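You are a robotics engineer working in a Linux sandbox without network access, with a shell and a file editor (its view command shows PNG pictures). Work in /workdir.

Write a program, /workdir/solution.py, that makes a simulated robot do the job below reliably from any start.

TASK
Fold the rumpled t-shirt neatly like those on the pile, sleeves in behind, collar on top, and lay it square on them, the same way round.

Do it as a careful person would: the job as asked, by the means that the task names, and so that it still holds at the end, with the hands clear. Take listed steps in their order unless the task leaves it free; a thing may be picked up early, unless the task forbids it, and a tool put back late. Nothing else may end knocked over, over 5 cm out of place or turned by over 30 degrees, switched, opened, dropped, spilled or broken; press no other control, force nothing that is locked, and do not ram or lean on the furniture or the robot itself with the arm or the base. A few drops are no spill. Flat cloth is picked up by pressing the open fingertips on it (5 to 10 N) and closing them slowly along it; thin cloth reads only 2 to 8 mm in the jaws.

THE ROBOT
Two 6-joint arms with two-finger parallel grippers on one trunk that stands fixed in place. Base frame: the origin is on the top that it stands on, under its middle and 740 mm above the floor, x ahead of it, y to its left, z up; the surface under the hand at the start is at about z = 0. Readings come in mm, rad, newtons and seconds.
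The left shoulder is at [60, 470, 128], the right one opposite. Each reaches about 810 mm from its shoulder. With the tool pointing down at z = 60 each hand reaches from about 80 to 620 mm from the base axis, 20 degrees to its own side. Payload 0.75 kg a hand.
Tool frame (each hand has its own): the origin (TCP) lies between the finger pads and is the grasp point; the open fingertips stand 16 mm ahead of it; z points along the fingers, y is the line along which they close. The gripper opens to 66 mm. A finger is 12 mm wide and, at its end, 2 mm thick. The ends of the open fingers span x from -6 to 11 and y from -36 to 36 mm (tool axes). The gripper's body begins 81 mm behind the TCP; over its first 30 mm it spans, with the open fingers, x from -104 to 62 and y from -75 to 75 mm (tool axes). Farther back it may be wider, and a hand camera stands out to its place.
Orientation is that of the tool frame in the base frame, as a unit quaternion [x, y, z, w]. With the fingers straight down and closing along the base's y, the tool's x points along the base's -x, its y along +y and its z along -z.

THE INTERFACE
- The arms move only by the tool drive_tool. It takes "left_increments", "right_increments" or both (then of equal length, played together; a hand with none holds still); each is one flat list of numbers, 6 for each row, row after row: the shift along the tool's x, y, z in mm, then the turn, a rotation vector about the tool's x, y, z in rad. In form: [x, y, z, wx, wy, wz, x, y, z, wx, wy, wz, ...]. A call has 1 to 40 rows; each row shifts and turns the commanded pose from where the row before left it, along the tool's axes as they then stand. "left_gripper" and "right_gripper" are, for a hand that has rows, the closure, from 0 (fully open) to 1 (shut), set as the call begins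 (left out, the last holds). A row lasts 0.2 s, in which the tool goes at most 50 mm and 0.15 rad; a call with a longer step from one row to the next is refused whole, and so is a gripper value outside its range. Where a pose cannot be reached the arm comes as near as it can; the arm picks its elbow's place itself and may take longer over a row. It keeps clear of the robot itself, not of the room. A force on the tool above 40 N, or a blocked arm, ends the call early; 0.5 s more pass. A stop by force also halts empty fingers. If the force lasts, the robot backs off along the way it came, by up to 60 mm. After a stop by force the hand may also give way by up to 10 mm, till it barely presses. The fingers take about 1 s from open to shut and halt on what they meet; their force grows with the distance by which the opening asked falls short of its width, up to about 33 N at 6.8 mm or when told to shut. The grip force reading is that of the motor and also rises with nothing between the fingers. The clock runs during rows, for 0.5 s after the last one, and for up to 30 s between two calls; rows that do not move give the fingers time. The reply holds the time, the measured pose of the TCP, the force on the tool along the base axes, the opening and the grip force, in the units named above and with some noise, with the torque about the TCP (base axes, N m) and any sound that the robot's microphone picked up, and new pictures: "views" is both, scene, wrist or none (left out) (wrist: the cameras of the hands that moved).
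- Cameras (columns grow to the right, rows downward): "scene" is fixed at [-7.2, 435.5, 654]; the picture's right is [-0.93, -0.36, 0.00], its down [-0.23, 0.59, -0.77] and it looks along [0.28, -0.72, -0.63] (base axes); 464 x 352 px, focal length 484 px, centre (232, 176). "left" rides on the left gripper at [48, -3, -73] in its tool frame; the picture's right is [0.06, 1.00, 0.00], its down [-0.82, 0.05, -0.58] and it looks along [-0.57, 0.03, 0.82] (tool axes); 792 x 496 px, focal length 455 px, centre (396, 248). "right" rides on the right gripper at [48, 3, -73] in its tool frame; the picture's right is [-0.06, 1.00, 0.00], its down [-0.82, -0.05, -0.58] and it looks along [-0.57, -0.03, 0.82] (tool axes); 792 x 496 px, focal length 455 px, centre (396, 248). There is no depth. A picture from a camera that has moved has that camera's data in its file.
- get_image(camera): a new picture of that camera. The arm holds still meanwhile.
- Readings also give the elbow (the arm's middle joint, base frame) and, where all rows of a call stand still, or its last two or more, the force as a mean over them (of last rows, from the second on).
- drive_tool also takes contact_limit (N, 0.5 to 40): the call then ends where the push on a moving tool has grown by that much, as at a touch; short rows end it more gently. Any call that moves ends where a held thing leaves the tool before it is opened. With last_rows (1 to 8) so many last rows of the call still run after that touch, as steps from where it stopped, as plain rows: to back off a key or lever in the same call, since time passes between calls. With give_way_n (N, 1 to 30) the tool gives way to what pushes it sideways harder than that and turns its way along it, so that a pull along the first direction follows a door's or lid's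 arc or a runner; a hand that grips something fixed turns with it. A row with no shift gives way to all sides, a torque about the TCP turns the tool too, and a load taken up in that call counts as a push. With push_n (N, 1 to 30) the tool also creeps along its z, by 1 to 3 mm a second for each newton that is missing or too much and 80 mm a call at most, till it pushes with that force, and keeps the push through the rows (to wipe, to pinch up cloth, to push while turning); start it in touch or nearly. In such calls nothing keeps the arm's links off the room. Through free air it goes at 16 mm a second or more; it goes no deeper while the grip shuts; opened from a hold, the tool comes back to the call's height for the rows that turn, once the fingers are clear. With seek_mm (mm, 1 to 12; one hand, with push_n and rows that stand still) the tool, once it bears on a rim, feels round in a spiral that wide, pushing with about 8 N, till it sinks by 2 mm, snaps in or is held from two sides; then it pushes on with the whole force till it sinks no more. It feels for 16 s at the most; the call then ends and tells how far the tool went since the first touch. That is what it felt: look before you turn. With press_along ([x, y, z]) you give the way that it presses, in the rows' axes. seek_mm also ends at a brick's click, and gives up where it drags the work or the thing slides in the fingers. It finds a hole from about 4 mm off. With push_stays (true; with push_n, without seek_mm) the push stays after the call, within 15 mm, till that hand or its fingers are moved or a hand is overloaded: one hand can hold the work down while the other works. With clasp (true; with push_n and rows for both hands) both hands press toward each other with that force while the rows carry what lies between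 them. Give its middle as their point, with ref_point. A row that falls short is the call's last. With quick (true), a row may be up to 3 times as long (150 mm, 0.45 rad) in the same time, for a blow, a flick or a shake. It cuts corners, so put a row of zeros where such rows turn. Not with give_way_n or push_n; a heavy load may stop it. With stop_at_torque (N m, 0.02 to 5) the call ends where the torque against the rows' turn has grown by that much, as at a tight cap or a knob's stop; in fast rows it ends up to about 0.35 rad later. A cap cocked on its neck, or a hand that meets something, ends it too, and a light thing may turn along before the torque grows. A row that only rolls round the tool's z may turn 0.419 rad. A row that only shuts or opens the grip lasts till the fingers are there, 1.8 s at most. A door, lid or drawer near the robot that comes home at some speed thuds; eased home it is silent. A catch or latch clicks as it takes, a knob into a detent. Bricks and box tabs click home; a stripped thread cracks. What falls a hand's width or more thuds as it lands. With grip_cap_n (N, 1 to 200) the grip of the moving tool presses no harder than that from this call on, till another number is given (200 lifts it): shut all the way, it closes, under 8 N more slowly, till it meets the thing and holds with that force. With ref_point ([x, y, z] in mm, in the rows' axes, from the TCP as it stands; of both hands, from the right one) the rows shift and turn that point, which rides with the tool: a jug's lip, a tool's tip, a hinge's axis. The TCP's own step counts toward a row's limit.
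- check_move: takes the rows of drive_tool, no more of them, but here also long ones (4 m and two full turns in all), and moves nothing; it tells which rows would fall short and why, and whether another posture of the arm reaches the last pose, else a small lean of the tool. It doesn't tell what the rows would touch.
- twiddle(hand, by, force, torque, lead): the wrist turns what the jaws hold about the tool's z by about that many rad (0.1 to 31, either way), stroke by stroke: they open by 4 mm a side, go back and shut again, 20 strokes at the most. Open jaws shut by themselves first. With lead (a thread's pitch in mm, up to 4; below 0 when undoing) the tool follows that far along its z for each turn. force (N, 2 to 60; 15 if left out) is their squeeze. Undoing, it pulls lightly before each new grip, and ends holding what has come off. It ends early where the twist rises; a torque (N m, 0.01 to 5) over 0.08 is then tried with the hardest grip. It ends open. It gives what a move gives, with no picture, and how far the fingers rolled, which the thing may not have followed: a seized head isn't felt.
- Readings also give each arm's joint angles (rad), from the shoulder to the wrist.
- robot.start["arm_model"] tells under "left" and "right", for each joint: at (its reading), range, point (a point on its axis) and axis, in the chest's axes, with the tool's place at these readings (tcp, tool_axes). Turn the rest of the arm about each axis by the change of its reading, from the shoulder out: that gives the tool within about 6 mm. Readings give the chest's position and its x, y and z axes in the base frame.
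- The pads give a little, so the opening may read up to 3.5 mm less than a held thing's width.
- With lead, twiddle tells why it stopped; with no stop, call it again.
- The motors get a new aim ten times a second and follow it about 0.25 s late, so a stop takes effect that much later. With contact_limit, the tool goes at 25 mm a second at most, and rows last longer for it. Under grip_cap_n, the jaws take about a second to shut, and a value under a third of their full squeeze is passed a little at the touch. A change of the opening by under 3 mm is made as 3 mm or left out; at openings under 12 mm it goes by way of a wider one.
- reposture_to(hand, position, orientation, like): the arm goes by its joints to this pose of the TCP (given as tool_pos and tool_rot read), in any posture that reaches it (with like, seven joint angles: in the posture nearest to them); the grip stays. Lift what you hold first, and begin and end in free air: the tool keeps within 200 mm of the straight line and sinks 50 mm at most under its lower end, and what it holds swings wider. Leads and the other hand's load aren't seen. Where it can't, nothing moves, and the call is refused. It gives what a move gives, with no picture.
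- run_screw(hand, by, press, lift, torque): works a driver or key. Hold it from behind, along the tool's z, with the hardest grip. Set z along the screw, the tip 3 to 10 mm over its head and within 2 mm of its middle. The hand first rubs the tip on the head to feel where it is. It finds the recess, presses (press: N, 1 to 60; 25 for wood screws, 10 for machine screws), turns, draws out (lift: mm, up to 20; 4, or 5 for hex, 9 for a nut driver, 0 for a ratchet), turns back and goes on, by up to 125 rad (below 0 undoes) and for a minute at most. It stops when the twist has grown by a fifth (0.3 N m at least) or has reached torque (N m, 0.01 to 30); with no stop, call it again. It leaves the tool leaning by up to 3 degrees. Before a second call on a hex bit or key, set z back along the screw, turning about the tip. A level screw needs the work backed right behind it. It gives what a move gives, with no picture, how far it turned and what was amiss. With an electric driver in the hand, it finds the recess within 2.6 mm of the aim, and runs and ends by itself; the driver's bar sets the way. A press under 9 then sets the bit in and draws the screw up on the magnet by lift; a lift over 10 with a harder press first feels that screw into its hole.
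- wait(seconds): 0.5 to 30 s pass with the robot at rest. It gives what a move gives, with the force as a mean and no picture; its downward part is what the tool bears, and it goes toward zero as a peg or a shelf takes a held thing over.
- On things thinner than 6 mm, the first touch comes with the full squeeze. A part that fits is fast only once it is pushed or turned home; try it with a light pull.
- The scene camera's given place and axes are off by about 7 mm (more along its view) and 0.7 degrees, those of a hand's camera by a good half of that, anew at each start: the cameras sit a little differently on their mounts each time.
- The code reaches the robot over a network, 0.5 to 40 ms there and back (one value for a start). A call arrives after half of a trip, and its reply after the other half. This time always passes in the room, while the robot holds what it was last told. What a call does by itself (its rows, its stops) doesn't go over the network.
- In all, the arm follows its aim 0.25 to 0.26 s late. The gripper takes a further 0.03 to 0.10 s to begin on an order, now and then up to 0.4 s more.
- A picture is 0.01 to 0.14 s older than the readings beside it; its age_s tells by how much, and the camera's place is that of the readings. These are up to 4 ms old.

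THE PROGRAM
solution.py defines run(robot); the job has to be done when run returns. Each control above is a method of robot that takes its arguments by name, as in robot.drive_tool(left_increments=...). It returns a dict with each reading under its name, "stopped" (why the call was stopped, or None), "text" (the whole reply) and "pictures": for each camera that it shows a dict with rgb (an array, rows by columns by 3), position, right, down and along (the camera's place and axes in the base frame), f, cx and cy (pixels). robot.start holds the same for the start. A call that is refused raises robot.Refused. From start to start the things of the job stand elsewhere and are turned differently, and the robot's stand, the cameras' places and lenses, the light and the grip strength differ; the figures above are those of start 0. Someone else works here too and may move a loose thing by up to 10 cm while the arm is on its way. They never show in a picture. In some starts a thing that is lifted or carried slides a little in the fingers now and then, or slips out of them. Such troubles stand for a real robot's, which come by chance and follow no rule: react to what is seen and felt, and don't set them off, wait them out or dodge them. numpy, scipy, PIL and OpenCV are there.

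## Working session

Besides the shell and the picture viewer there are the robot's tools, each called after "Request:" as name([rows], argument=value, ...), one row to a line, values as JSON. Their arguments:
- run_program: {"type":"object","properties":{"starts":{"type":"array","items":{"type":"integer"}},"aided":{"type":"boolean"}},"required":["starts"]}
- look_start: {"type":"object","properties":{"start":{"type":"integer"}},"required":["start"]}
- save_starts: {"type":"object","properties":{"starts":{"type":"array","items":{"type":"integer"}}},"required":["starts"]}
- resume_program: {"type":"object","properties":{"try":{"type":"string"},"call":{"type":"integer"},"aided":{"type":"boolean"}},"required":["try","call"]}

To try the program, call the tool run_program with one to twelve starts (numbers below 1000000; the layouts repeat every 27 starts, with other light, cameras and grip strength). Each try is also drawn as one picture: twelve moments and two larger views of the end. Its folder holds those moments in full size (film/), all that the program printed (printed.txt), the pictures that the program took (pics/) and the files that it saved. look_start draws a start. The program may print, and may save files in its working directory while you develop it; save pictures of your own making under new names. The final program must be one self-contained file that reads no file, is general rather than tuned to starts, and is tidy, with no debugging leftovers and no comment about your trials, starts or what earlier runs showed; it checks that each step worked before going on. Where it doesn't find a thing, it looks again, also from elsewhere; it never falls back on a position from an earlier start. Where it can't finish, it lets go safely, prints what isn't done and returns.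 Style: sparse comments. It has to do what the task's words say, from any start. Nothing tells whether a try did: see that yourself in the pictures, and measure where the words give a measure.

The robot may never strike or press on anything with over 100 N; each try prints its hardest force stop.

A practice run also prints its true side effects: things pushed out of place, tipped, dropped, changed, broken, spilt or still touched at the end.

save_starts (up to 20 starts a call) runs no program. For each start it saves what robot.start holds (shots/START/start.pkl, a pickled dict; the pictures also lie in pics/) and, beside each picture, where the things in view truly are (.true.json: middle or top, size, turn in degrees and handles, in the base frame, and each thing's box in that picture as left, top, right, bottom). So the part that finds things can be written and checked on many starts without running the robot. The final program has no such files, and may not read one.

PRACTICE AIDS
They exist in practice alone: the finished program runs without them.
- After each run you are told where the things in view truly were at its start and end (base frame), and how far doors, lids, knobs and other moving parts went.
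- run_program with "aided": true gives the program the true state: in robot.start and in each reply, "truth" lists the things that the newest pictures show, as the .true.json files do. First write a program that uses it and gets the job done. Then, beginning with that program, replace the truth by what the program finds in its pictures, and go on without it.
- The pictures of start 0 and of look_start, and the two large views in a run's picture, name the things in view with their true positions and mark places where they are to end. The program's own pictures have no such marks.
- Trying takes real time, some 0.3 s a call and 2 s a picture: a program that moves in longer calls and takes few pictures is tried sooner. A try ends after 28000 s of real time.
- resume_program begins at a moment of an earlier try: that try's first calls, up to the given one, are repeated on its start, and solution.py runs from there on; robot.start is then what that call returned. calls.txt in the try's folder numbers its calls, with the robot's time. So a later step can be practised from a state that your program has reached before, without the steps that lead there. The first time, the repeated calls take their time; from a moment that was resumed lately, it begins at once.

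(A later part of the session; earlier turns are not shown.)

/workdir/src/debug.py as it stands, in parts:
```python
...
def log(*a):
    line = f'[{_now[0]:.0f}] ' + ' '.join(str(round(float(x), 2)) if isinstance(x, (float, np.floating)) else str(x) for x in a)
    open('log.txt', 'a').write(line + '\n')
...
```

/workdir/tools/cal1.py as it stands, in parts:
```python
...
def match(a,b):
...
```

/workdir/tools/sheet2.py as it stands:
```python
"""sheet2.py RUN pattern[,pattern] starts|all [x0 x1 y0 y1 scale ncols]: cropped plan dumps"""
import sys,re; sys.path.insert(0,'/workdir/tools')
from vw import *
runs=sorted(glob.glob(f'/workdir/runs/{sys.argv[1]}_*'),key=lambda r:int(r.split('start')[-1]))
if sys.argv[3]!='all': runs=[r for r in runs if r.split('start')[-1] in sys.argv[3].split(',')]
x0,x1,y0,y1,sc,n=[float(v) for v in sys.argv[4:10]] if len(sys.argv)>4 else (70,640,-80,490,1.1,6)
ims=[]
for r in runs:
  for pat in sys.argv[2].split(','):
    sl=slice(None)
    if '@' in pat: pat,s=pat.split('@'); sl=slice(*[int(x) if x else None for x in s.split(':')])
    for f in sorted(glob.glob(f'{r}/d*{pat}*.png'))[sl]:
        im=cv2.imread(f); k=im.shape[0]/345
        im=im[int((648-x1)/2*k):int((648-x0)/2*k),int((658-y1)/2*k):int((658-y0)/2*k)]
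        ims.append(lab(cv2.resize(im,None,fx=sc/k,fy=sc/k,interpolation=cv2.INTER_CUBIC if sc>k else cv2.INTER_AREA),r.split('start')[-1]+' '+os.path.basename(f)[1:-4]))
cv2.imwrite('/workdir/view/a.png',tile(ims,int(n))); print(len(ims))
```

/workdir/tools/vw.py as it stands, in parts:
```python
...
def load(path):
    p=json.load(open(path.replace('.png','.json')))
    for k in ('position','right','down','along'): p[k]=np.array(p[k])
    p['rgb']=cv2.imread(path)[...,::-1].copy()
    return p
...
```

View /workdir/view/b1.png

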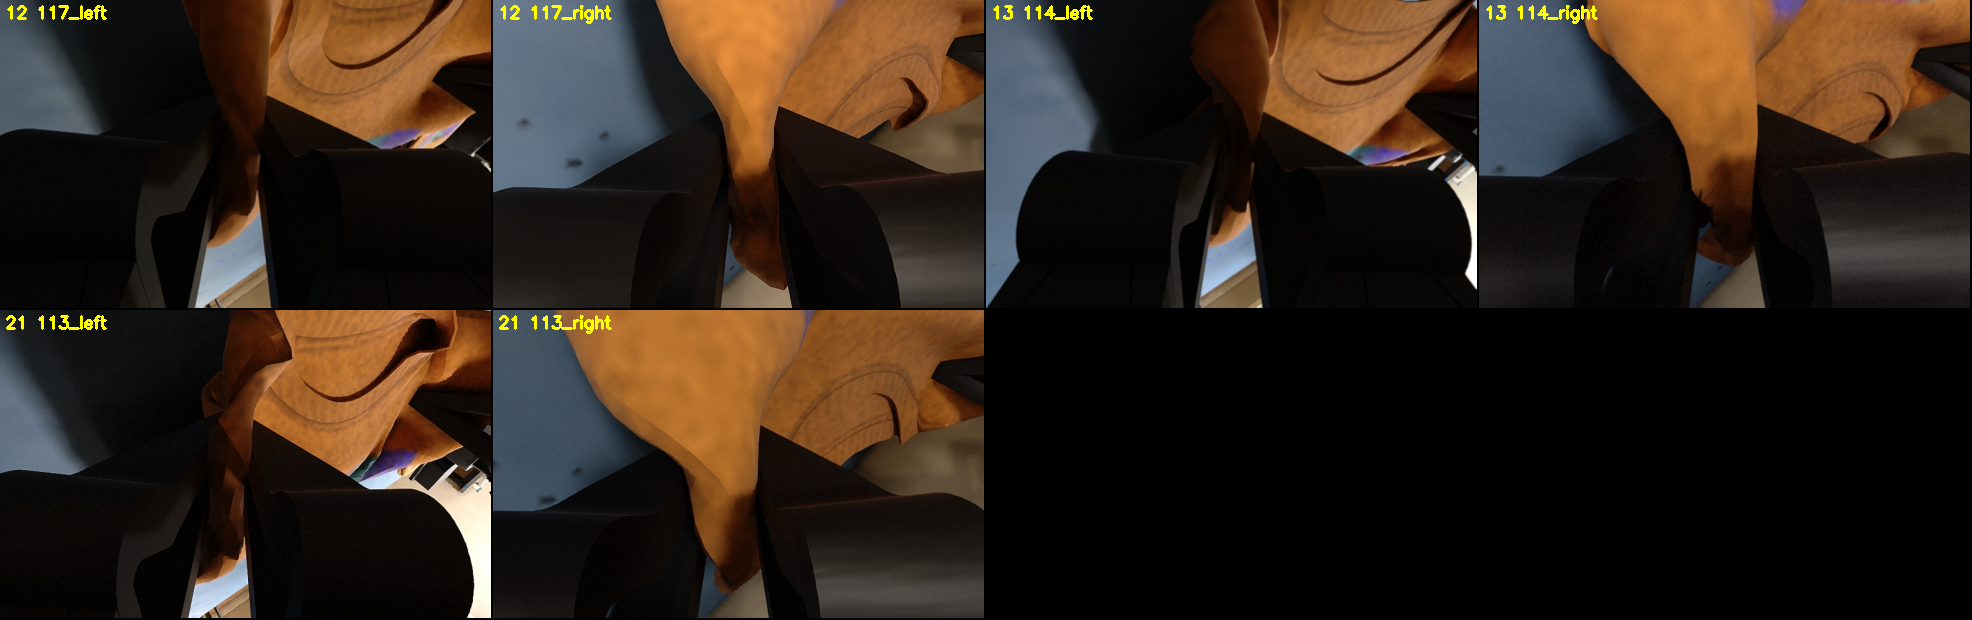

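View /workdir/view/b.png

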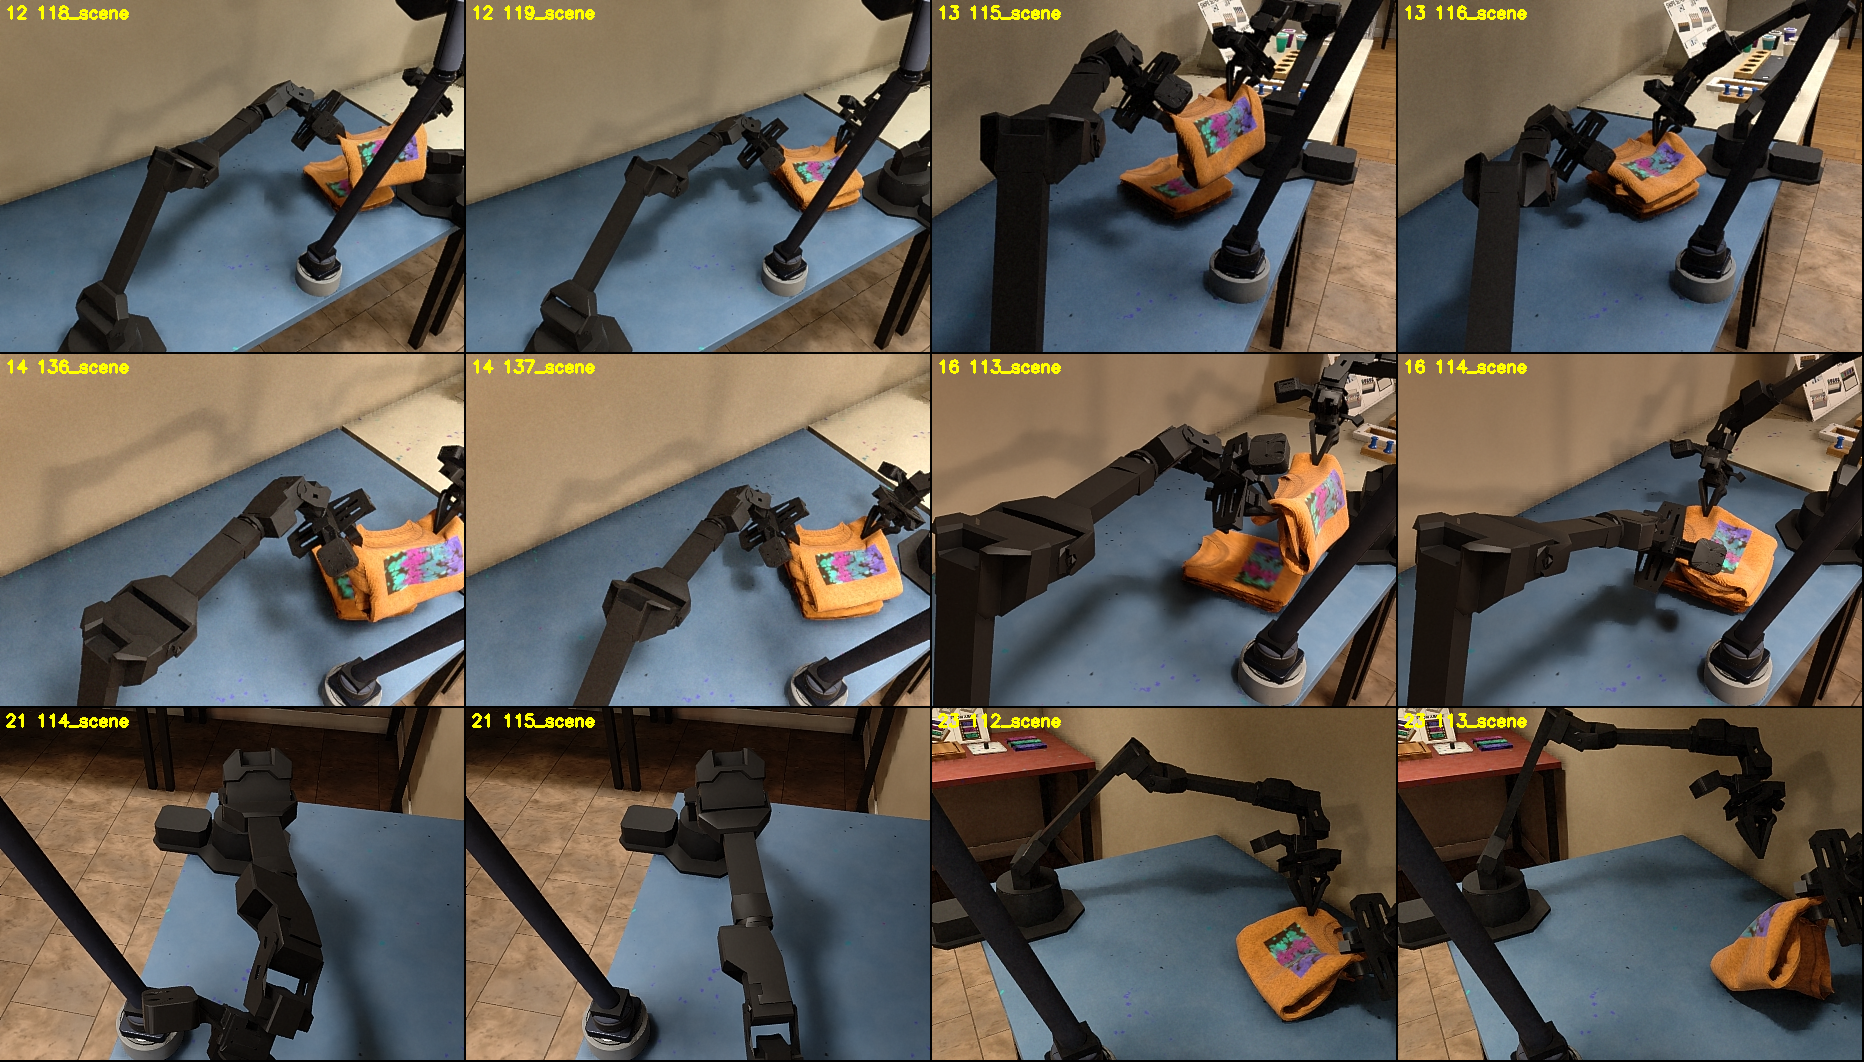

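```bash
cd /workdir && cat shots/12/pics/*scene.true.json | python3 -c "
import json,sys
for t in json.load(sys.stdin)['things']: print({k:v for k,v in t.items() if k not in('own_corners','box')})"; cat > tools/tl2.py <<'EOF'
"""true corners relative to the neck, in the frame of the strip/packet/pile, at the strip, packet and pile log lines"""
import sys,re,numpy as np
for s in sys.argv[2:]:
    last=None; print('==',s)
    for l in open(f'/workdir/runs/{sys.argv[1]}_start{s}/log.txt'):
        if 'truth' in l: last=l
        m=re.match(r'\[\d+\] (strip|packet) (\S+) (\S+) (\S+)',l); k=re.match(r'\[\d+\] (pile) \[(.*?)\] (\S+) (\S+) (\S+)',l)
        if not(m or k): continue
        yaw=float(m[4] if m else k[3]); own=np.array(eval(re.search(r'truth (\[\[.*?\]\])',last)[1])); neck=np.array(eval(re.search(r'neck (\[.*?\])',last)[1]))
        cs=np.array(eval(re.search(r"'corners': (\[\[.*?\]\])",last)[1])); R=np.array([[np.cos(yaw),-np.sin(yaw)],[np.sin(yaw),np.cos(yaw)]])
        f=lambda P:' '.join('(%d,%d,%d)'%(*((p[:2]-neck[:2])@R),p[2]) for p in P)
        extra='neck in pile (%d,%d)'%tuple((neck[:2]-np.array(k[2].split(),float))@R) if k else ''
        print((m or k)[1],m and '%.0fx%.0f'%(float(m[2]),float(m[3])) or '','own',f(own),'| outline',f(cs),'top',re.search(r'top (\S+)',last)[1],extra)
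EOF
python3 tools/tl2.py 023 12 13 14 16 21 17 23; grep -h -A3 'rows' runs/023_start{12,13,14,16,21}/log.txt | grep rows | cut -c1-100
```

```text
{'name': 'orange t-shirt', 'centre': [173.0, 64.0, 26.0], 'corners': [[85.0, 141.0, 5.0], [85.0, 17.0, 31.0], [229.0, -59.0, 8.0], [248.0, 152.0, 8.0]], 'top_z': 73.0, 'lies_open': 0.24, 'neck': [218.0, 170.0, 1.0]}
{'name': 'folded orange t-shirt', 'centre': [210.0, -279.0, 31.0], 'size': [189.0, 229.0, 21.0], 'yaw': -101.0, 'tilt': 0, 'foot_top_z': [21.0, 42.0]}
{'name': 'folded orange t-shirt', 'centre': [219.0, -293.0, 10.0], 'size': [189.0, 229.0, 21.0], 'yaw': -103.0, 'tilt': 0, 'foot_top_z': [-2.0, 22.0]}
== 12
strip 424x176 own (-430,-39,24) (-411,37,16) (-92,-37,13) (-103,79,24) | outline (13,-52,2) (-1,89,7) (-418,101,8) (-429,-74,10) top 31.0 
strip 419x174 own (-421,-41,22) (-399,30,20) (-83,-42,12) (-100,72,23) | outline (2,-74,12) (3,83,6) (-403,99,4) (-421,-79,12) top 26.0 
packet 210x203 own (-6,33,12) (-23,-35,13) (-94,-42,16) (-150,21,5) | outline (-203,83,13) (-203,-90,24) (-7,-98,38) (-1,75,20) top 49.0 
pile  own (0,37,48) (-31,-49,50) (-93,-67,70) (-133,0,46) | outline (-190,69,55) (-192,-104,56) (-4,-115,64) (1,77,70) top 90.0 neck in pile (98,17)
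== 13
strip 422x178 own (-420,-48,36) (-402,34,15) (-86,-47,7) (-101,-37,31) | outline (-8,88,5) (-415,76,2) (-418,-71,8) (0,-80,2) top 41.0 
strip 417x182 own (-415,-39,33) (-401,31,17) (-82,-55,8) (-100,-42,31) | outline (-1,-82,13) (-8,80,12) (-410,76,20) (-418,-89,2) top 37.0 
packet 210x203 own (-15,40,22) (-21,-38,9) (-99,-73,17) (-137,66,15) | outline (-205,82,21) (-198,-101,6) (-10,-95,36) (-6,78,15) top 61.0 
pile  own (-19,42,55) (-13,-51,50) (-88,-98,57) (-123,69,51) | outline (-196,79,53) (-182,-116,47) (3,-101,63) (-16,82,57) top 96.0 neck in pile (85,2)
== 14
strip 427x182 own (-430,-47,23) (-412,34,10) (-69,-51,10) (-120,37,37) | outline (-6,95,11) (-420,88,11) (-430,-77,10) (-7,-80,6) top 37.0 
strip 424x187 own (-429,-58,16) (-395,35,19) (-60,-53,8) (-112,40,29) | outline (-9,-84,10) (-3,95,5) (-402,100,4) (-426,-90,10) top 33.0 
packet 213x204 own (-4,66,12) (-29,-33,10) (-78,-63,9) (-147,64,8) | outline (-203,93,19) (-204,-91,25) (-9,-96,35) (-7,98,8) top 50.0 
pile  own (-3,77,54) (-23,-41,50) (-69,-73,60) (-144,58,50) | outline (-200,78,58) (-186,-111,49) (8,-95,62) (-9,104,52) top 91.0 neck in pile (93,-8)
== 16
strip 423x174 own (-430,-53,24) (-414,30,15) (-71,-40,14) (-118,34,48) | outline (14,-53,2) (-7,95,9) (-417,90,5) (-427,-74,2) top 48.0 
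strip 417x181 own (-427,-71,19) (-397,42,25) (-63,-41,13) (-116,33,44) | outline (5,-69,5) (0,91,10) (-403,99,2) (-421,-96,6) top 44.0 
packet 212x199 own (0,68,18) (-19,-47,14) (-88,-53,8) (-169,48,9) | outline (-197,85,18) (-203,-98,7) (-2,-93,32) (-3,95,2) top 50.0 
pile  own (1,71,48) (-12,-55,51) (-77,-62,52) (-156,65,50) | outline (-4,92,44) (-186,91,56) (-197,-96,47) (-15,-120,44) top 92.0 neck in pile (88,6)
== 21
strip 418x177 own (-425,-47,24) (-411,28,18) (-81,-43,16) (-109,63,30) | outline (-3,-73,9) (-7,87,15) (-417,83,9) (-423,-67,14) top 34.0 
strip 422x175 own (-420,-44,17) (-409,27,18) (-76,-48,16) (-107,62,26) | outline (0,-76,6) (-3,85,8) (-416,84,8) (-417,-78,23) top 26.0 
packet 219x212 own (-24,27,14) (-25,-38,10) (-70,-76,9) (-111,25,9) | outline (-213,67,21) (-201,-120,11) (-9,-108,20) (-21,69,39) top 51.0 
pile  own (-25,53,48) (-28,-39,54) (-68,-80,55) (-110,47,50) | outline (-22,106,63) (-207,73,55) (-193,-114,45) (-10,-123,53) top 88.0 neck in pile (98,0)
== 17
strip 418x178 own (-418,-63,18) (-407,42,14) (-77,-39,14) (-99,25,36) | outline (9,-53,17) (-5,95,16) (-420,85,11) (-413,-84,12) top 36.0 
strip 420x182 own (-415,-60,23) (-407,42,14) (-69,-42,13) (-91,25,28) | outline (11,-52,20) (-8,95,7) (-416,84,12) (-414,-83,2) top 34.0 
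packet 217x234 own (-12,54,15) (-27,-44,12) (-78,-58,13) (-69,74,21) | outline (-192,100,17) (-211,-86,17) (-15,-99,16) (-21,118,25) top 53.0 
pile  own (-10,62,12) (-33,-57,11) (-84,-77,16) (-83,70,24) | outline (-38,119,6) (-195,72,13) (-197,-113,21) (-8,-97,19) top 66.0 neck in pile (275,286)
== 23
strip 425x181 own (-428,-64,8) (-405,47,15) (-71,-46,14) (-113,50,27) | outline (10,-53,12) (-1,97,11) (-416,96,10) (-426,-72,14) top 37.0 
strip 422x182 own (-429,-73,5) (-401,46,17) (-66,-50,13) (-115,44,25) | outline (-9,-68,11) (-1,93,7) (-410,93,10) (-426,-82,11) top 36.0 
packet 209x221 own (2,86,2) (-25,-47,15) (-70,-77,13) (-116,75,20) | outline (-188,101,18) (-202,-94,16) (-3,-92,20) (1,95,6) top 58.0 
pile  own (63,-118,27) (-27,46,27) (-78,62,37) (-6,-50,13) | outline (-99,78,37) (-183,-11,45) (59,-127,20) (4,97,24) top 63.0 neck in pile (210,372)
[164] rows [183, 183, 182, 181, 181, 177, 175, 173, 172, 170, 168, 167, 166, 165]
[191] rows [182, 183, 182, 181, 179, 177, 173, 171, 170, 169, 168, 167, 166, 166]
[214] rows [190, 191, 191, 194, 195, 197, 199, 202, 204, 206, 207, 207, 206, 203]
[169] rows [160, 168, 172, 175, 176, 177, 177, 178, 177, 175, 175, 174, 176, 176]
[195] rows [173, 182, 183, 183, 182, 182, 181, 182, 180, 176, 175, 176, 171, 171]
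[217] rows [194, 192, 193, 194, 201, 203, 201, 202, 204, 205, 203, 201, 194, 191]
[204] rows [176, 180, 186, 188, 188, 186, 184, 182, 180, 178, 178, 178, 180, 180]
[226] rows [188, 195, 193, 194, 192, 188, 186, 185, 182, 180, 180, 181, 183, 183]
[249] rows [194, 196, 200, 199, 199, 201, 204, 209, 213, 214, 214, 212, 206, 200]
[164] rows [170, 172, 176, 178, 178, 178, 178, 176, 172, 172, 170, 170, 172, 172]
[183] rows [197, 197, 194, 192, 189, 185, 182, 177, 174, 171, 171, 171, 170, 169]
[209] rows [190, 191, 192, 193, 193, 196, 196, 198, 199, 198, 201, 201, 204, 201]
[162] rows [162, 176, 178, 182, 182, 182, 180, 176, 174, 174, 170, 172, 174, 172]
[187] rows [171, 180, 185, 182, 182, 180, 177, 173, 173, 171, 171, 171, 171, 171]
[213] rows [200, 204, 208, 210, 212, 211, 211, 212, 210, 210, 211, 209, 204, 197]
```

```bash
cd /workdir && grep -A22 '\] strip' runs/023_start19/log.txt | grep -v truth | head -12 | cut -c1-260; grep -h '!!' runs/023_start{12,13,14,15,16,18,19,20,21,22}/log.txt | grep -v 'n1 ' | cut -c1-250; for s in 15 18 20 22 14; do echo == $s; grep -E '\] (shirt|lay flat|line|no side|span|missed)' runs/023_start$s/log.txt | cut -c1-130; done; python3 tools/sheet2.py 023 look@1: 15,20,22 70 640 -80 530 0.8 9
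```

```text
[164] strip 429.69 163.28 1.6 [330.2333608  216.65223935]
[170]   #61 n22 L[336, 399, 84] w36.0 Fz4.6 R[338, 19, 110] w36.0 Fz-4.1  
[171]   #62 n3 L[337, 400, 23] w36.0 Fz4.7 R[342, 18, 32] w36.0 Fz3.2  
[172]   #63 n5 L[338, 400, 20] w36.0 Fz11.7 R[344, 19, 20] w35.8 Fz8.9  
[173]   #64 n2 L[337, 400, 20] w36.0 Fz11.9 R[344, 18, 19] w35.8 Fz10.3  
[179]   #65 n2 L[338, 399, 18] w0.0 Fz11.2 R[343, 20, 20] w7.2 Fz9.9  
[179] missed ['left']
[180]   #66 n1 L[328, 401, 40] w0.0 Fz-5.7  
[181]   #67 n1 L[328, 402, 42] w36.0 Fz-6.2  
[182]   #68 n1 L[342, 392, 38] w36.0 Fz4.2  
[183]   #69 n5 L[344, 391, 26] w36.0 Fz4.6  
[184]   #70 n2 L[344, 391, 22] w36.0 Fz5.6  
[138] !!#48 n30 L[268, 400, 42] w2.0 Fz-0.7 R[275, 1, 21] w2.8 Fz-1.4  {'left hand ou': "row 28 (row 28: the arm would meet the robot's body; short by 12.0 mm and 0.017 rad)"}
[138] !!#49 n2 L[268, 400, 42] w2.0 Fz-0.7 R[262, 3, 22] w2.8 Fz-1.1  {'left hand ou': "row 1 (row 1: the arm would meet the robot's body; short by 22.0 mm and 0.122 rad)"}
[173] !!#67 n29 L[262, 387, 45] w3.2 Fz0.2 R[264, 10, 18] w2.0 Fz3.6  {'left hand ou': "row 28 (row 28: the arm would meet the robot's body; short by 14.0 mm and 0.105 rad)"}
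[132] !!#48 n30 L[268, 402, 45] w3.8 Fz-0.2 R[277, 11, 24] w3.5 Fz-1.7  {'left hand ou': "row 28 (row 28: the arm would meet the robot's body; short by 5.0 mm and 0.0 rad)"}
[132] !!#49 n2 L[266, 400, 43] w3.8 Fz-0.1 R[263, 13, 23] w3.5 Fz-1.3  {'left hand ou': "row 1 (row 1: the arm would meet the robot's body; short by 18.0 mm and 0.105 rad)"}
[250] !!#93 n29 L[256, 392, 41] w4.0 Fz-1.2 R[276, 16, 23] w2.3 Fz-2.5  {'left hand ou': "row 27 (row 27: the arm would meet the robot's body; short by 4.0 mm and 0.0 rad)"}
[251] !!#94 n2 L[252, 391, 40] w4.0 Fz-1.7 R[259, 18, 24] w2.3 Fz-2.4  {'left hand ou': "row 1 (row 1: the arm would meet the robot's body; short by 15.0 mm and 0.105 rad)"}
[132] !!#49 n31 L[257, 392, 38] w3.5 Fz3.8 R[267, 13, 18] w2.0 Fz1.2  {'left hand ou': "row 30 (row 30: the arm would meet the robot's body; short by 9.0 mm and 0.07 rad)"}
[240] !!#91 n21 L[233, -64, 403] w66.0 Fz-5.6 R[140, -210, 495] w66.0 Fz-6.9  {'right hand o': "row 19 (row 19: the arm would meet the robot's body; short by 6.0 mm and 0.035 rad)"}
== 15
[15] shirt 0.24 83.52 412.65 301.03 -0.03 29.57 97.31 False False True
[38] span 359.62
[59] shirt 0.51 4.74 389.98 15.4 1.92 339.93 89.15 False False True
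[81] span 472.43
[105] shirt 0.4 63.38 423.05 309.87 3.13 5.19 4.54 False True False
[129] span 476.27
[149] shirt 0.36 49.93 401.76 273.31 -3.06 37.34 37.34 False True False
[170] span 490
[194] shirt 0.42 64.57 424.82 310.0 3.11 0.52 0.52 False True False
[216] span 490
[237] shirt 0.37 49.56 414.01 303.02 -3.0 35.85 35.85 False True False
[257] span 487.12
[281] shirt 0.44 58.77 422.05 314.52 -2.28 10.53 6.28 False True False
[300] span 483.66
== 18
[15] shirt 0.27 88.61 422.25 308.43 0.67 4.12 27.06 False False True
[41] span 448.2
[62] shirt 0.66 13.29 421.95 146.13 -2.32 75.73 95.88 False False True
[62] lay flat (221, 142) 290.0 -0.93 1.0
[88] shirt 0.94 3.45 391.27 278.27 1.69 47.86 34.77 True True True
[88] lay flat (120, 133) 358 -0.12 -1
[121] shirt 1.0 1.59 430.99 291.4 1.58 13.78 14.47 True True False
[121] line 378.45
[121] lay flat (np.float64(99.95833333333333), np.float64(87.95833333333333)) 376 0.05 -1
== 20
[15] shirt 0.28 92.48 423.78 309.62 0.71 1.64 1.64 False True False
[38] span 430.29
[59] shirt 0.4 54.11 411.29 320.85 -2.51 70.12 37.3 False True False
[84] span 422.42
[103] shirt 0.39 69.3 424.37 311.35 2.51 1.6 1.75 False False True
[124] span 433.98
[152] shirt 0.71 12.42 404.45 248.18 -1.46 71.45 71.45 True True False
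[152] lay flat (221, 142) 290.0 1.75 1.0
[181] shirt 0.87 15.17 418.58 304.28 1.67 6.41 6.41 True True True
[181] lay flat (221, 142) 298.06 -0.09 -1.0
[205] shirt 0.98 3.08 386.23 287.25 1.42 37.47 29.75 True True True
[205] lay flat (120, 133) 358 0.15 -1
[231] shirt 1.05 1.68 431.74 312.4 1.59 18.24 14.71 True True False
[231] line 378.01
[231] lay flat (np.float64(99.0), np.float64(87.0)) 376 0.01 -1
== 22
[15] shirt 0.28 65.22 425.63 308.86 -0.21 3.77 4.21 False False True
[42] span 443.49
[62] shirt 0.74 35.53 424.94 309.0 -2.19 0.48 0.54 False False True
[62] lay flat (221, 142) 298.76 -0.96 1.0
[62] no side hold the left hand cannot get to [ 85. 311. 466.] and the right hand cannot get to [124.  15. 466.]
[83] span 464.96
[106] shirt 0.63 8.33 376.2 201.83 -2.28 75.97 197.35 False False True
[127] span 490
[152] shirt 0.68 35.03 411.46 295.66 2.33 11.59 23.65 False True False
[152] lay flat (221, 142) 290.0 -2.54 -1.0
[152] no side hold the left hand cannot get to [269. 319.   0.] and the right hand cannot get to [464. 452.   0.]
[174] span 434.83
[198] shirt 0.6 34.49 407.05 258.33 -2.43 29.7 34.34 False False True
[198] lay flat (221, 142) 290.0 -2.36 -1.0
[198] no side hold the left hand cannot get to [302. 338.   0.] and the right hand cannot get to [475. 439.   0.]
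[198] lay flat (221, 142) 290.0 1.72 -1.0
[226] shirt 0.77 4.7 344.11 252.57 -1.21 63.01 99.51 False False True
[226] lay flat (221, 142) 305.0 -0.23 1.0
[226] no side hold the left hand cannot get to [ 85. 317. 466.] and the right hand cannot get to [124.  15. 466.]
[246] span 430.96
[266] shirt 0.51 61.2 424.61 309.89 -2.35 1.8 0.62 False True False
[288] span 416.24
== 14
[15] shirt 0.28 88.19 416.98 296.31 0.85 6.29 16.95 False False True
[36] span 440.91
[56] shirt 0.61 28.9 406.31 254.68 -2.43 42.52 41.57 False False True
[77] span 490
[95] shirt 0.79 35.78 423.81 307.96 -2.29 1.85 1.76 True False True
[95] lay flat (221, 142) 297.02 -0.82 -1.0
[125] shirt 0.99 3.14 409.13 270.29 1.48 30.31 15.93 True True True
[125] lay flat (120, 133) 358 0.09 -1
[153] shirt 1.0 1.74 430.13 295.4 1.56 14.51 13.29 True True False
[153] line 374.52
[153] lay flat (np.float64(99.0472027972028), np.float64(87.0472027972028)) 376 0.05 -1
18
```

View /workdir/view/a.png

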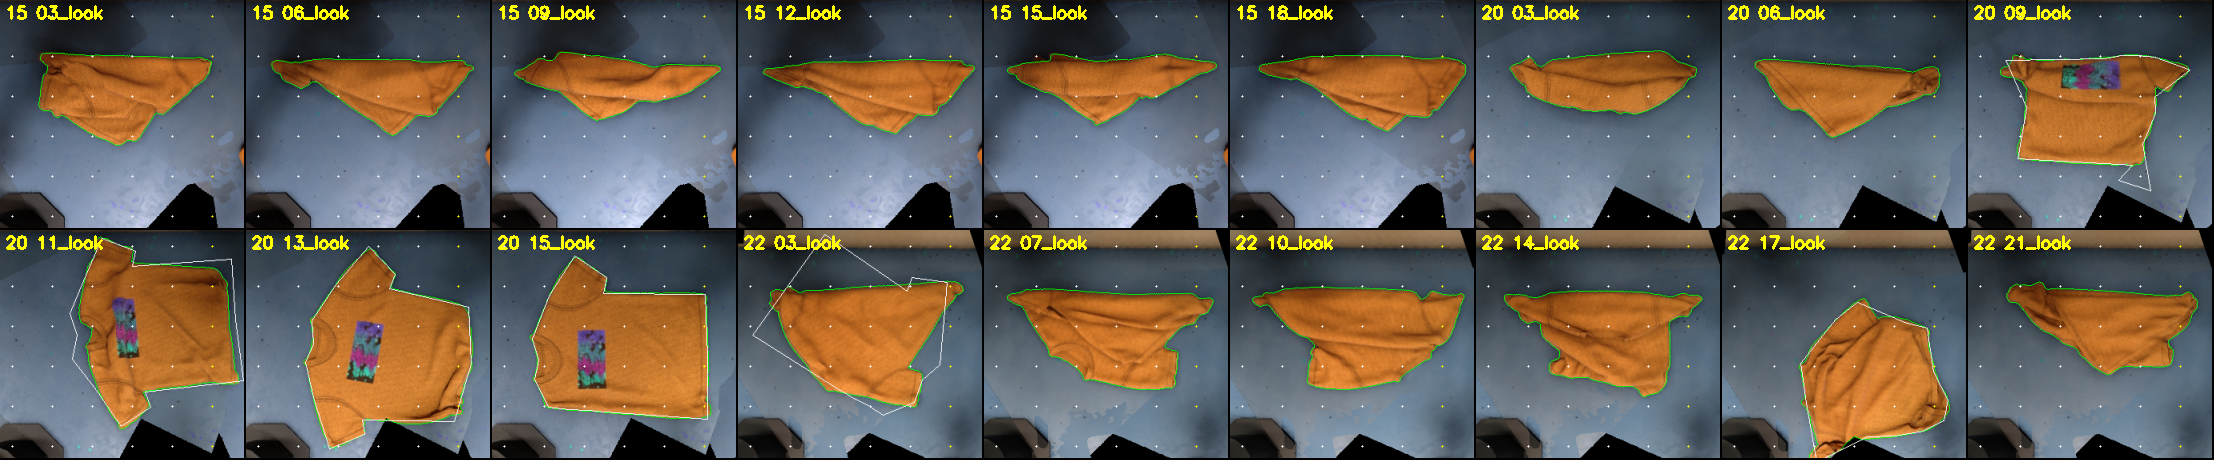

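```bash
cd /workdir && wc -l src/*.py && cat src/motion.py
```

```text
   77 src/debug.py
  256 src/hands.py
  244 src/job.py
  291 src/motion.py
  100 src/shape.py
  271 src/vision.py
 1239 total
import copy
import itertools
import math

import cv2
import numpy as np
from scipy import ndimage, optimize
from scipy.spatial.transform import Rotation as Rot

UP = np.array([0.0, 0.0, 1.0])
TIP = 16.0
QUARTER = math.pi / 2
# The hand as balls in the tool's frame: x, y, z and radius.
HAND = np.array([(0, 0, 0, 14), (0, 15, -42, 18), (0, -15, -42, 18), (0, 55, -95, 26), (0, -55, -95, 26),
                 (0, 0, -100, 30), (0, 0, -150, 38), (0, 0, -200, 45), (50, 0, -78, 16), (-55, 0, -105, 18),
                 (-96, 0, -112, 28)], float)
# The forearm as balls: share of the way from the wrist to the elbow, and radius.
FOREARM = np.array([(0.2, 42), (0.4, 38), (0.6, 38), (0.8, 38)])
RADII = np.r_[HAND[:, 3], FOREARM[:, 1]]


class Trouble(Exception):
    pass


def unit(v):
    v = np.asarray(v, float)
    return v / (np.linalg.norm(v) + 1e-12)


def wrap(a):
    return (a + math.pi) % (2 * math.pi) - math.pi


def heading(v):
    return math.atan2(v[1], v[0])


def ray(a):
    return np.array([math.cos(a), math.sin(a)])


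def at(xy, z):
    return np.array([xy[0], xy[1], z], float)


def rz(a):
    c, s = math.cos(a), math.sin(a)
    return np.array([[c, -s, 0], [s, c, 0], [0, 0, 1.0]])


def ry(a):
    c, s = math.cos(a), math.sin(a)
    return np.array([[c, 0, s], [0, 1.0, 0], [-s, 0, c]])


def tilt(lean, toward):
    """The turn that makes downward fingers point toward a heading."""
    return rz(toward) @ ry(-lean) @ rz(-toward)


def tool_axes(yaw, lean=0.0, toward=0.0):
    """Fingers down, closing across the heading yaw, then leant."""
    return rz(toward) @ ry(-lean) @ rz(yaw - toward) * (-1, 1, -1)


def pose_of(mark):
    """A mark holds the fingertips' place, the hand's yaw, and its lean as a vector in the table's plane."""
    R = tool_axes(mark[3], math.hypot(mark[4], mark[5]), heading(mark[4:]))
    return mark[:3] - TIP * R[:, 2], R


def mark(xy, z, yaw=0.0, lean=(0.0, 0.0)):
    return np.array([xy[0], xy[1], z, yaw, *lean], float)


class Arm:
    """One arm. Its poses are true ones: the joints' errors are taken off on the way to the motors."""

    BEND = 0.196
    SWING = 1.3

    def __init__(self, name, start):
        model = start["arm_model"][name]
        points = np.array(model["point"], float)
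        self.name = name
        self.side = 1.0 if points[1, 1] > 0 else -1.0
        self.shoulder = points[1] + np.array(start["chest position"], float)
        self.upper = np.linalg.norm(points[3] - points[1])
        self.fore = np.linalg.norm(points[5] - points[3])
        self.hand = np.linalg.norm(np.array(model["tcp"]) - points[5])
        self.limits = np.array(model["range"], float)[[0, 1, 3, 4, 5, 6]]
        self.error = np.zeros(12)
        self.view = self.fingers = self.blind = None
        self.wall, self.pile = 1e3, None
        self.closure = 0.0
        self.read(start)
        self.sync()

    def read(self, reply):
        self.reading = (np.array(reply[self.name + "_tool_pos"], float),
                        Rot.from_quat(reply[self.name + "_tool_rot"]).as_matrix())
        self.pos, self.rot = self.true(*self.reading)
        self.width = reply[self.name + "_gripper_width"]
        self.force = np.array(reply[self.name + "_force"], float)

    def sync(self):
        self.p, self.R = self.pos.copy(), self.rot.copy()

    def correct(self, error):
        sent = self.motor(self.p, self.R)
        self.error = np.array(error)
        self.p, self.R = self.true(*sent)
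        self.pos, self.rot = self.true(*self.reading)

    def true(self, p, R):
        return self.pose(self.joints(p, R) + self.error[:6])

    def motor(self, p, R):
        return self.pose(self.joints(p, R) - self.error[:6])

    def bearing(self, p):
        return heading(np.asarray(p)[:2] - self.shoulder[:2])

    def joints(self, p, R):
        w = p - self.hand * R[:, 2] - self.shoulder
        a, b = self.upper, self.fore
        d = np.clip(np.linalg.norm(w), 50, a + b - 1e-3)
        first = math.atan2(math.hypot(w[0], w[1]), w[2]) - math.acos((a * a + d * d - b * b) / (2 * a * d))
        elbow = math.pi - math.acos((a * a + b * b - d * d) / (2 * a * b))
        M = (rz(heading(w)) @ ry(first + elbow)).T @ R
        return np.array([heading(w), first - self.BEND, elbow + self.BEND, math.atan2(M[1, 2], M[0, 2]),
                         math.acos(np.clip(M[2, 2], -1, 1)), math.atan2(M[2, 1], -M[2, 0])])

    def pose(self, q):
        first, pitch = q[1] + self.BEND, q[1] + q[2]
        R = rz(q[0]) @ ry(pitch) @ rz(q[3]) @ ry(q[4]) @ rz(q[5])
        w = rz(q[0]) @ (self.upper * ry(first)[:, 2] + self.fore * ry(pitch)[:, 2])
        return self.shoulder + w + self.hand * R[:, 2], R

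    def balls(self, p, R):
        q, wrist = self.joints(p, R), p - self.hand * R[:, 2]
        elbow = self.shoulder + self.upper * rz(q[0]) @ ry(q[1] + self.BEND)[:, 2]
        return np.vstack([p + HAND[:, :3] @ R.T, wrist + FOREARM[:, :1] * (elbow - wrist)])

    def strain(self, p, R, yaw=None):
        """By how much the pose passes each bound of the arm and the room, in rad or in 100 mm."""
        q = self.joints(p, R) - self.error[:6]
        if yaw is not None:
            q[5] = q[0] - yaw + wrap(q[5] - q[0] + yaw)
        balls, size = p + HAND[:, :3] @ R.T, HAND[:, 3]
        low = balls[:, 2] - size
        floor = self.pile.top * np.clip(1 - self.pile.outside(balls[:, :2]) / 40, 0, 1) if self.pile else 0.0
        off = np.linalg.norm(balls[:, :2] - self.shoulder[:2], axis=1)
        column = np.hypot(off, np.maximum(balls[:, 2] - 140, 0)) - size
        foot = np.hypot(np.maximum(off - 70, 0), np.maximum(balls[:, 2] - 49, 0)) - 0.7 * size
        wrist = p - self.hand * R[:, 2] - self.shoulder
        room = [np.linalg.norm(wrist) - (self.upper + self.fore - 16), 75 - np.linalg.norm(wrist[:2]),
                (balls[:, 0] + size).max() - (self.wall - 14), (floor + 6 - low)[1:].max(),
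                62 - column.min(), 66 - foot.min(), (42 + size - np.linalg.norm(balls[:, :2], axis=1)).max()]
        return np.maximum(np.r_[np.array(room) / 100, self.limits[:, 0] + 0.1 - q, q - self.limits[:, 1] + 0.1,
                                0.3 - q[4], abs(q[3]) - 1.4, 4 * (abs(q[0]) - self.SWING)], 0)

    def reaches(self, p, R):
        return self.strain(np.asarray(p, float), R).max() < 0.03

    def mark(self):
        z, bearing = self.R[:, 2], self.bearing(self.p)
        lean = math.acos(np.clip(-z[2], -1, 1))
        yaw = heading(-(tilt(-lean, heading(z)) @ self.R)[:, 0])
        roll = bearing - self.joints(self.p, self.R)[5]
        return np.r_[self.p + TIP * z, roll + wrap(yaw - roll), lean * unit(z[:2])]

    def swing(self, start, end):
        """Poses along a straight line in the joints."""
        q0, q1 = self.joints(*start), self.joints(*end)
        return [self.pose(q0 + (q1 - q0) * share) for share in np.linspace(0, 1, 13)]


def gap(poses):
    """The free room between the two arms, given the pose of each."""
    a, b = (arm.balls(*pose[:2]) for arm, pose in poses.items())
    return (np.linalg.norm(a[:, None] - b, axis=2) - RADII[:, None] - RADII).min()


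def hides(balls, eye, points):
    """Which points an arm's balls hide from the eye."""
    rays = points - eye
    rays /= np.linalg.norm(rays, axis=1, keepdims=True)
    ahead = np.maximum(rays @ (balls - eye).T, 0)
    return (((balls - eye) ** 2).sum(1) - ahead ** 2 < (RADII + 15) ** 2).any(1)


def settle(wanted, before=None, level=False):
    """The marks nearest to the wanted ones that the arms can hold together, and what the changes cost.

    Only yaw and lean are changed. With level, the slant of the line between a hand's fingertips is kept."""
    arms = list(wanted)

    def marks(x):
        return {arm: wanted[arm] + np.r_[0, 0, 0, change] for arm, change in zip(arms, x.reshape(-1, 3))}

    def faults(x):
        poses = {arm: (*pose_of(m), m[3]) for arm, m in marks(x).items()}
        near = [max(0.0, 14 - gap(poses)) / 100] if len(arms) > 1 else []
        return np.concatenate([arm.strain(*pose) for arm, pose in poses.items()] + [near])

    def misfit(x, weight):
        slant = [4.0 * level * (m[4:] @ ray(m[3] + QUARTER) - wanted[arm][4:] @ ray(wanted[arm][3] + QUARTER))
                 for arm, m in marks(x).items()]
        return np.r_[x * np.tile((1.0 + level, 1, 1), len(arms)), slant, 0.5 * (x - start), weight * faults(x)]

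    x = start = np.zeros(3 * len(arms)) if before is None else before
    for weight in (15, 40, 100):
        fit = optimize.least_squares(misfit, x + 0.01, method="lm", ftol=3e-3, xtol=3e-3, max_nfev=20 * len(x), args=(weight,))
        x = fit.x
        if faults(x).max() < 0.025:
            return marks(x), x, fit.cost
    raise Trouble(" and ".join(f"the {arm.name} hand cannot get to {np.round(wanted[arm][:3])}" for arm in arms))


def resample(path, shares):
    """Poses at the given (fractional) indices of a list of poses."""
    out = []
    for s in shares:
        i = min(int(s), len(path) - 2)
        (p0, R0), (p1, R1) = path[i], path[i + 1]
        turn = Rot.from_matrix(R0.T @ R1).as_rotvec()
        out.append((p0 + (p1 - p0) * (s - i), R0 @ Rot.from_rotvec(turn * (s - i)).as_matrix()))
    return out


def rows_of(path):
    rows = []
    for (p0, R0), (p1, R1) in zip(path, path[1:]):
        rows += [*(R0.T @ (p1 - p0)), *Rot.from_matrix(R0.T @ R1).as_rotvec()]
    return [round(float(v), 5) for v in rows]


class Rig:
    def __init__(self, robot):
        self.robot = robot
        self.left, self.right = Arm("left", robot.start), Arm("right", robot.start)
        self.last = robot.start

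    def take(self, reply):
        self.last = reply
        for arm in (self.left, self.right):
            arm.read(reply)
        return reply

    def move(self, paths, step=40.0, turn=0.135, rest=0, grip=None, touch=False, **options):
        """Leads each arm through its poses; all arms start and end together. True if it got there."""
        paths = {arm: [(arm.p, arm.R)] + [(np.asarray(p, float), R) for p, R in way] for arm, way in paths.items()}
        n = max(len(way) for way in paths.values()) - 1
        even = {arm: resample(way, np.linspace(0, len(way) - 1, n + 1)) for arm, way in paths.items()}
        cost = np.zeros(n)
        for way in even.values():
            for i, ((p0, R0), (p1, R1)) in enumerate(zip(way, way[1:])):
                angle = Rot.from_matrix(R0.T @ R1).magnitude()
                cost[i] = max(cost[i], np.linalg.norm(p1 - p0) / step, angle / turn, 1e-6)
        clock = np.concatenate([[0], np.cumsum(cost)])
        shares = np.interp(np.linspace(0, clock[-1], int(math.ceil(clock[-1])) + 1), clock, np.arange(n + 1))
        return self.play({arm: resample(way, shares) + [way[-1]] * rest for arm, way in even.items()},
                         grip, touch, **options)

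    def play(self, paths, grip=None, touch=False, **options):
        """Plays paths of one pose a row; the first pose of each is where the arm was last sent."""
        count = len(next(iter(paths.values()))) - 1
        for first in range(0, count, 40):
            call = dict(options)
            if first + 40 < count:
                call.pop("views", None)
            for arm, way in paths.items():
                call[arm.name + "_increments"] = rows_of([arm.motor(*pose) for pose in way[first:first + 41]])
                closure = grip.get(arm) if isinstance(grip, dict) else grip
                if closure is not None and first == 0:
                    call[arm.name + "_gripper"] = arm.closure = float(closure)
            reply = self.take(self.robot.drive_tool(**call))
            short = bool(reply["stopped"]) or any("out of reach" in key for key in reply)
            for arm, way in paths.items():
                arm.p, arm.R = way[min(first + 40, count)]
                astray = np.linalg.norm(arm.p - arm.pos) > 14 or Rot.from_matrix(arm.R.T @ arm.rot).magnitude() > 0.05
                if short or "push_n" in options or (astray and not touch):
                    arm.sync()
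            if short:
                return False
        return True

    def hold(self, arms, rows=1, grip=None, **options):
        return self.play({arm: [(arm.p, arm.R)] * (rows + 1) for arm in arms}, grip, True, **options)
```

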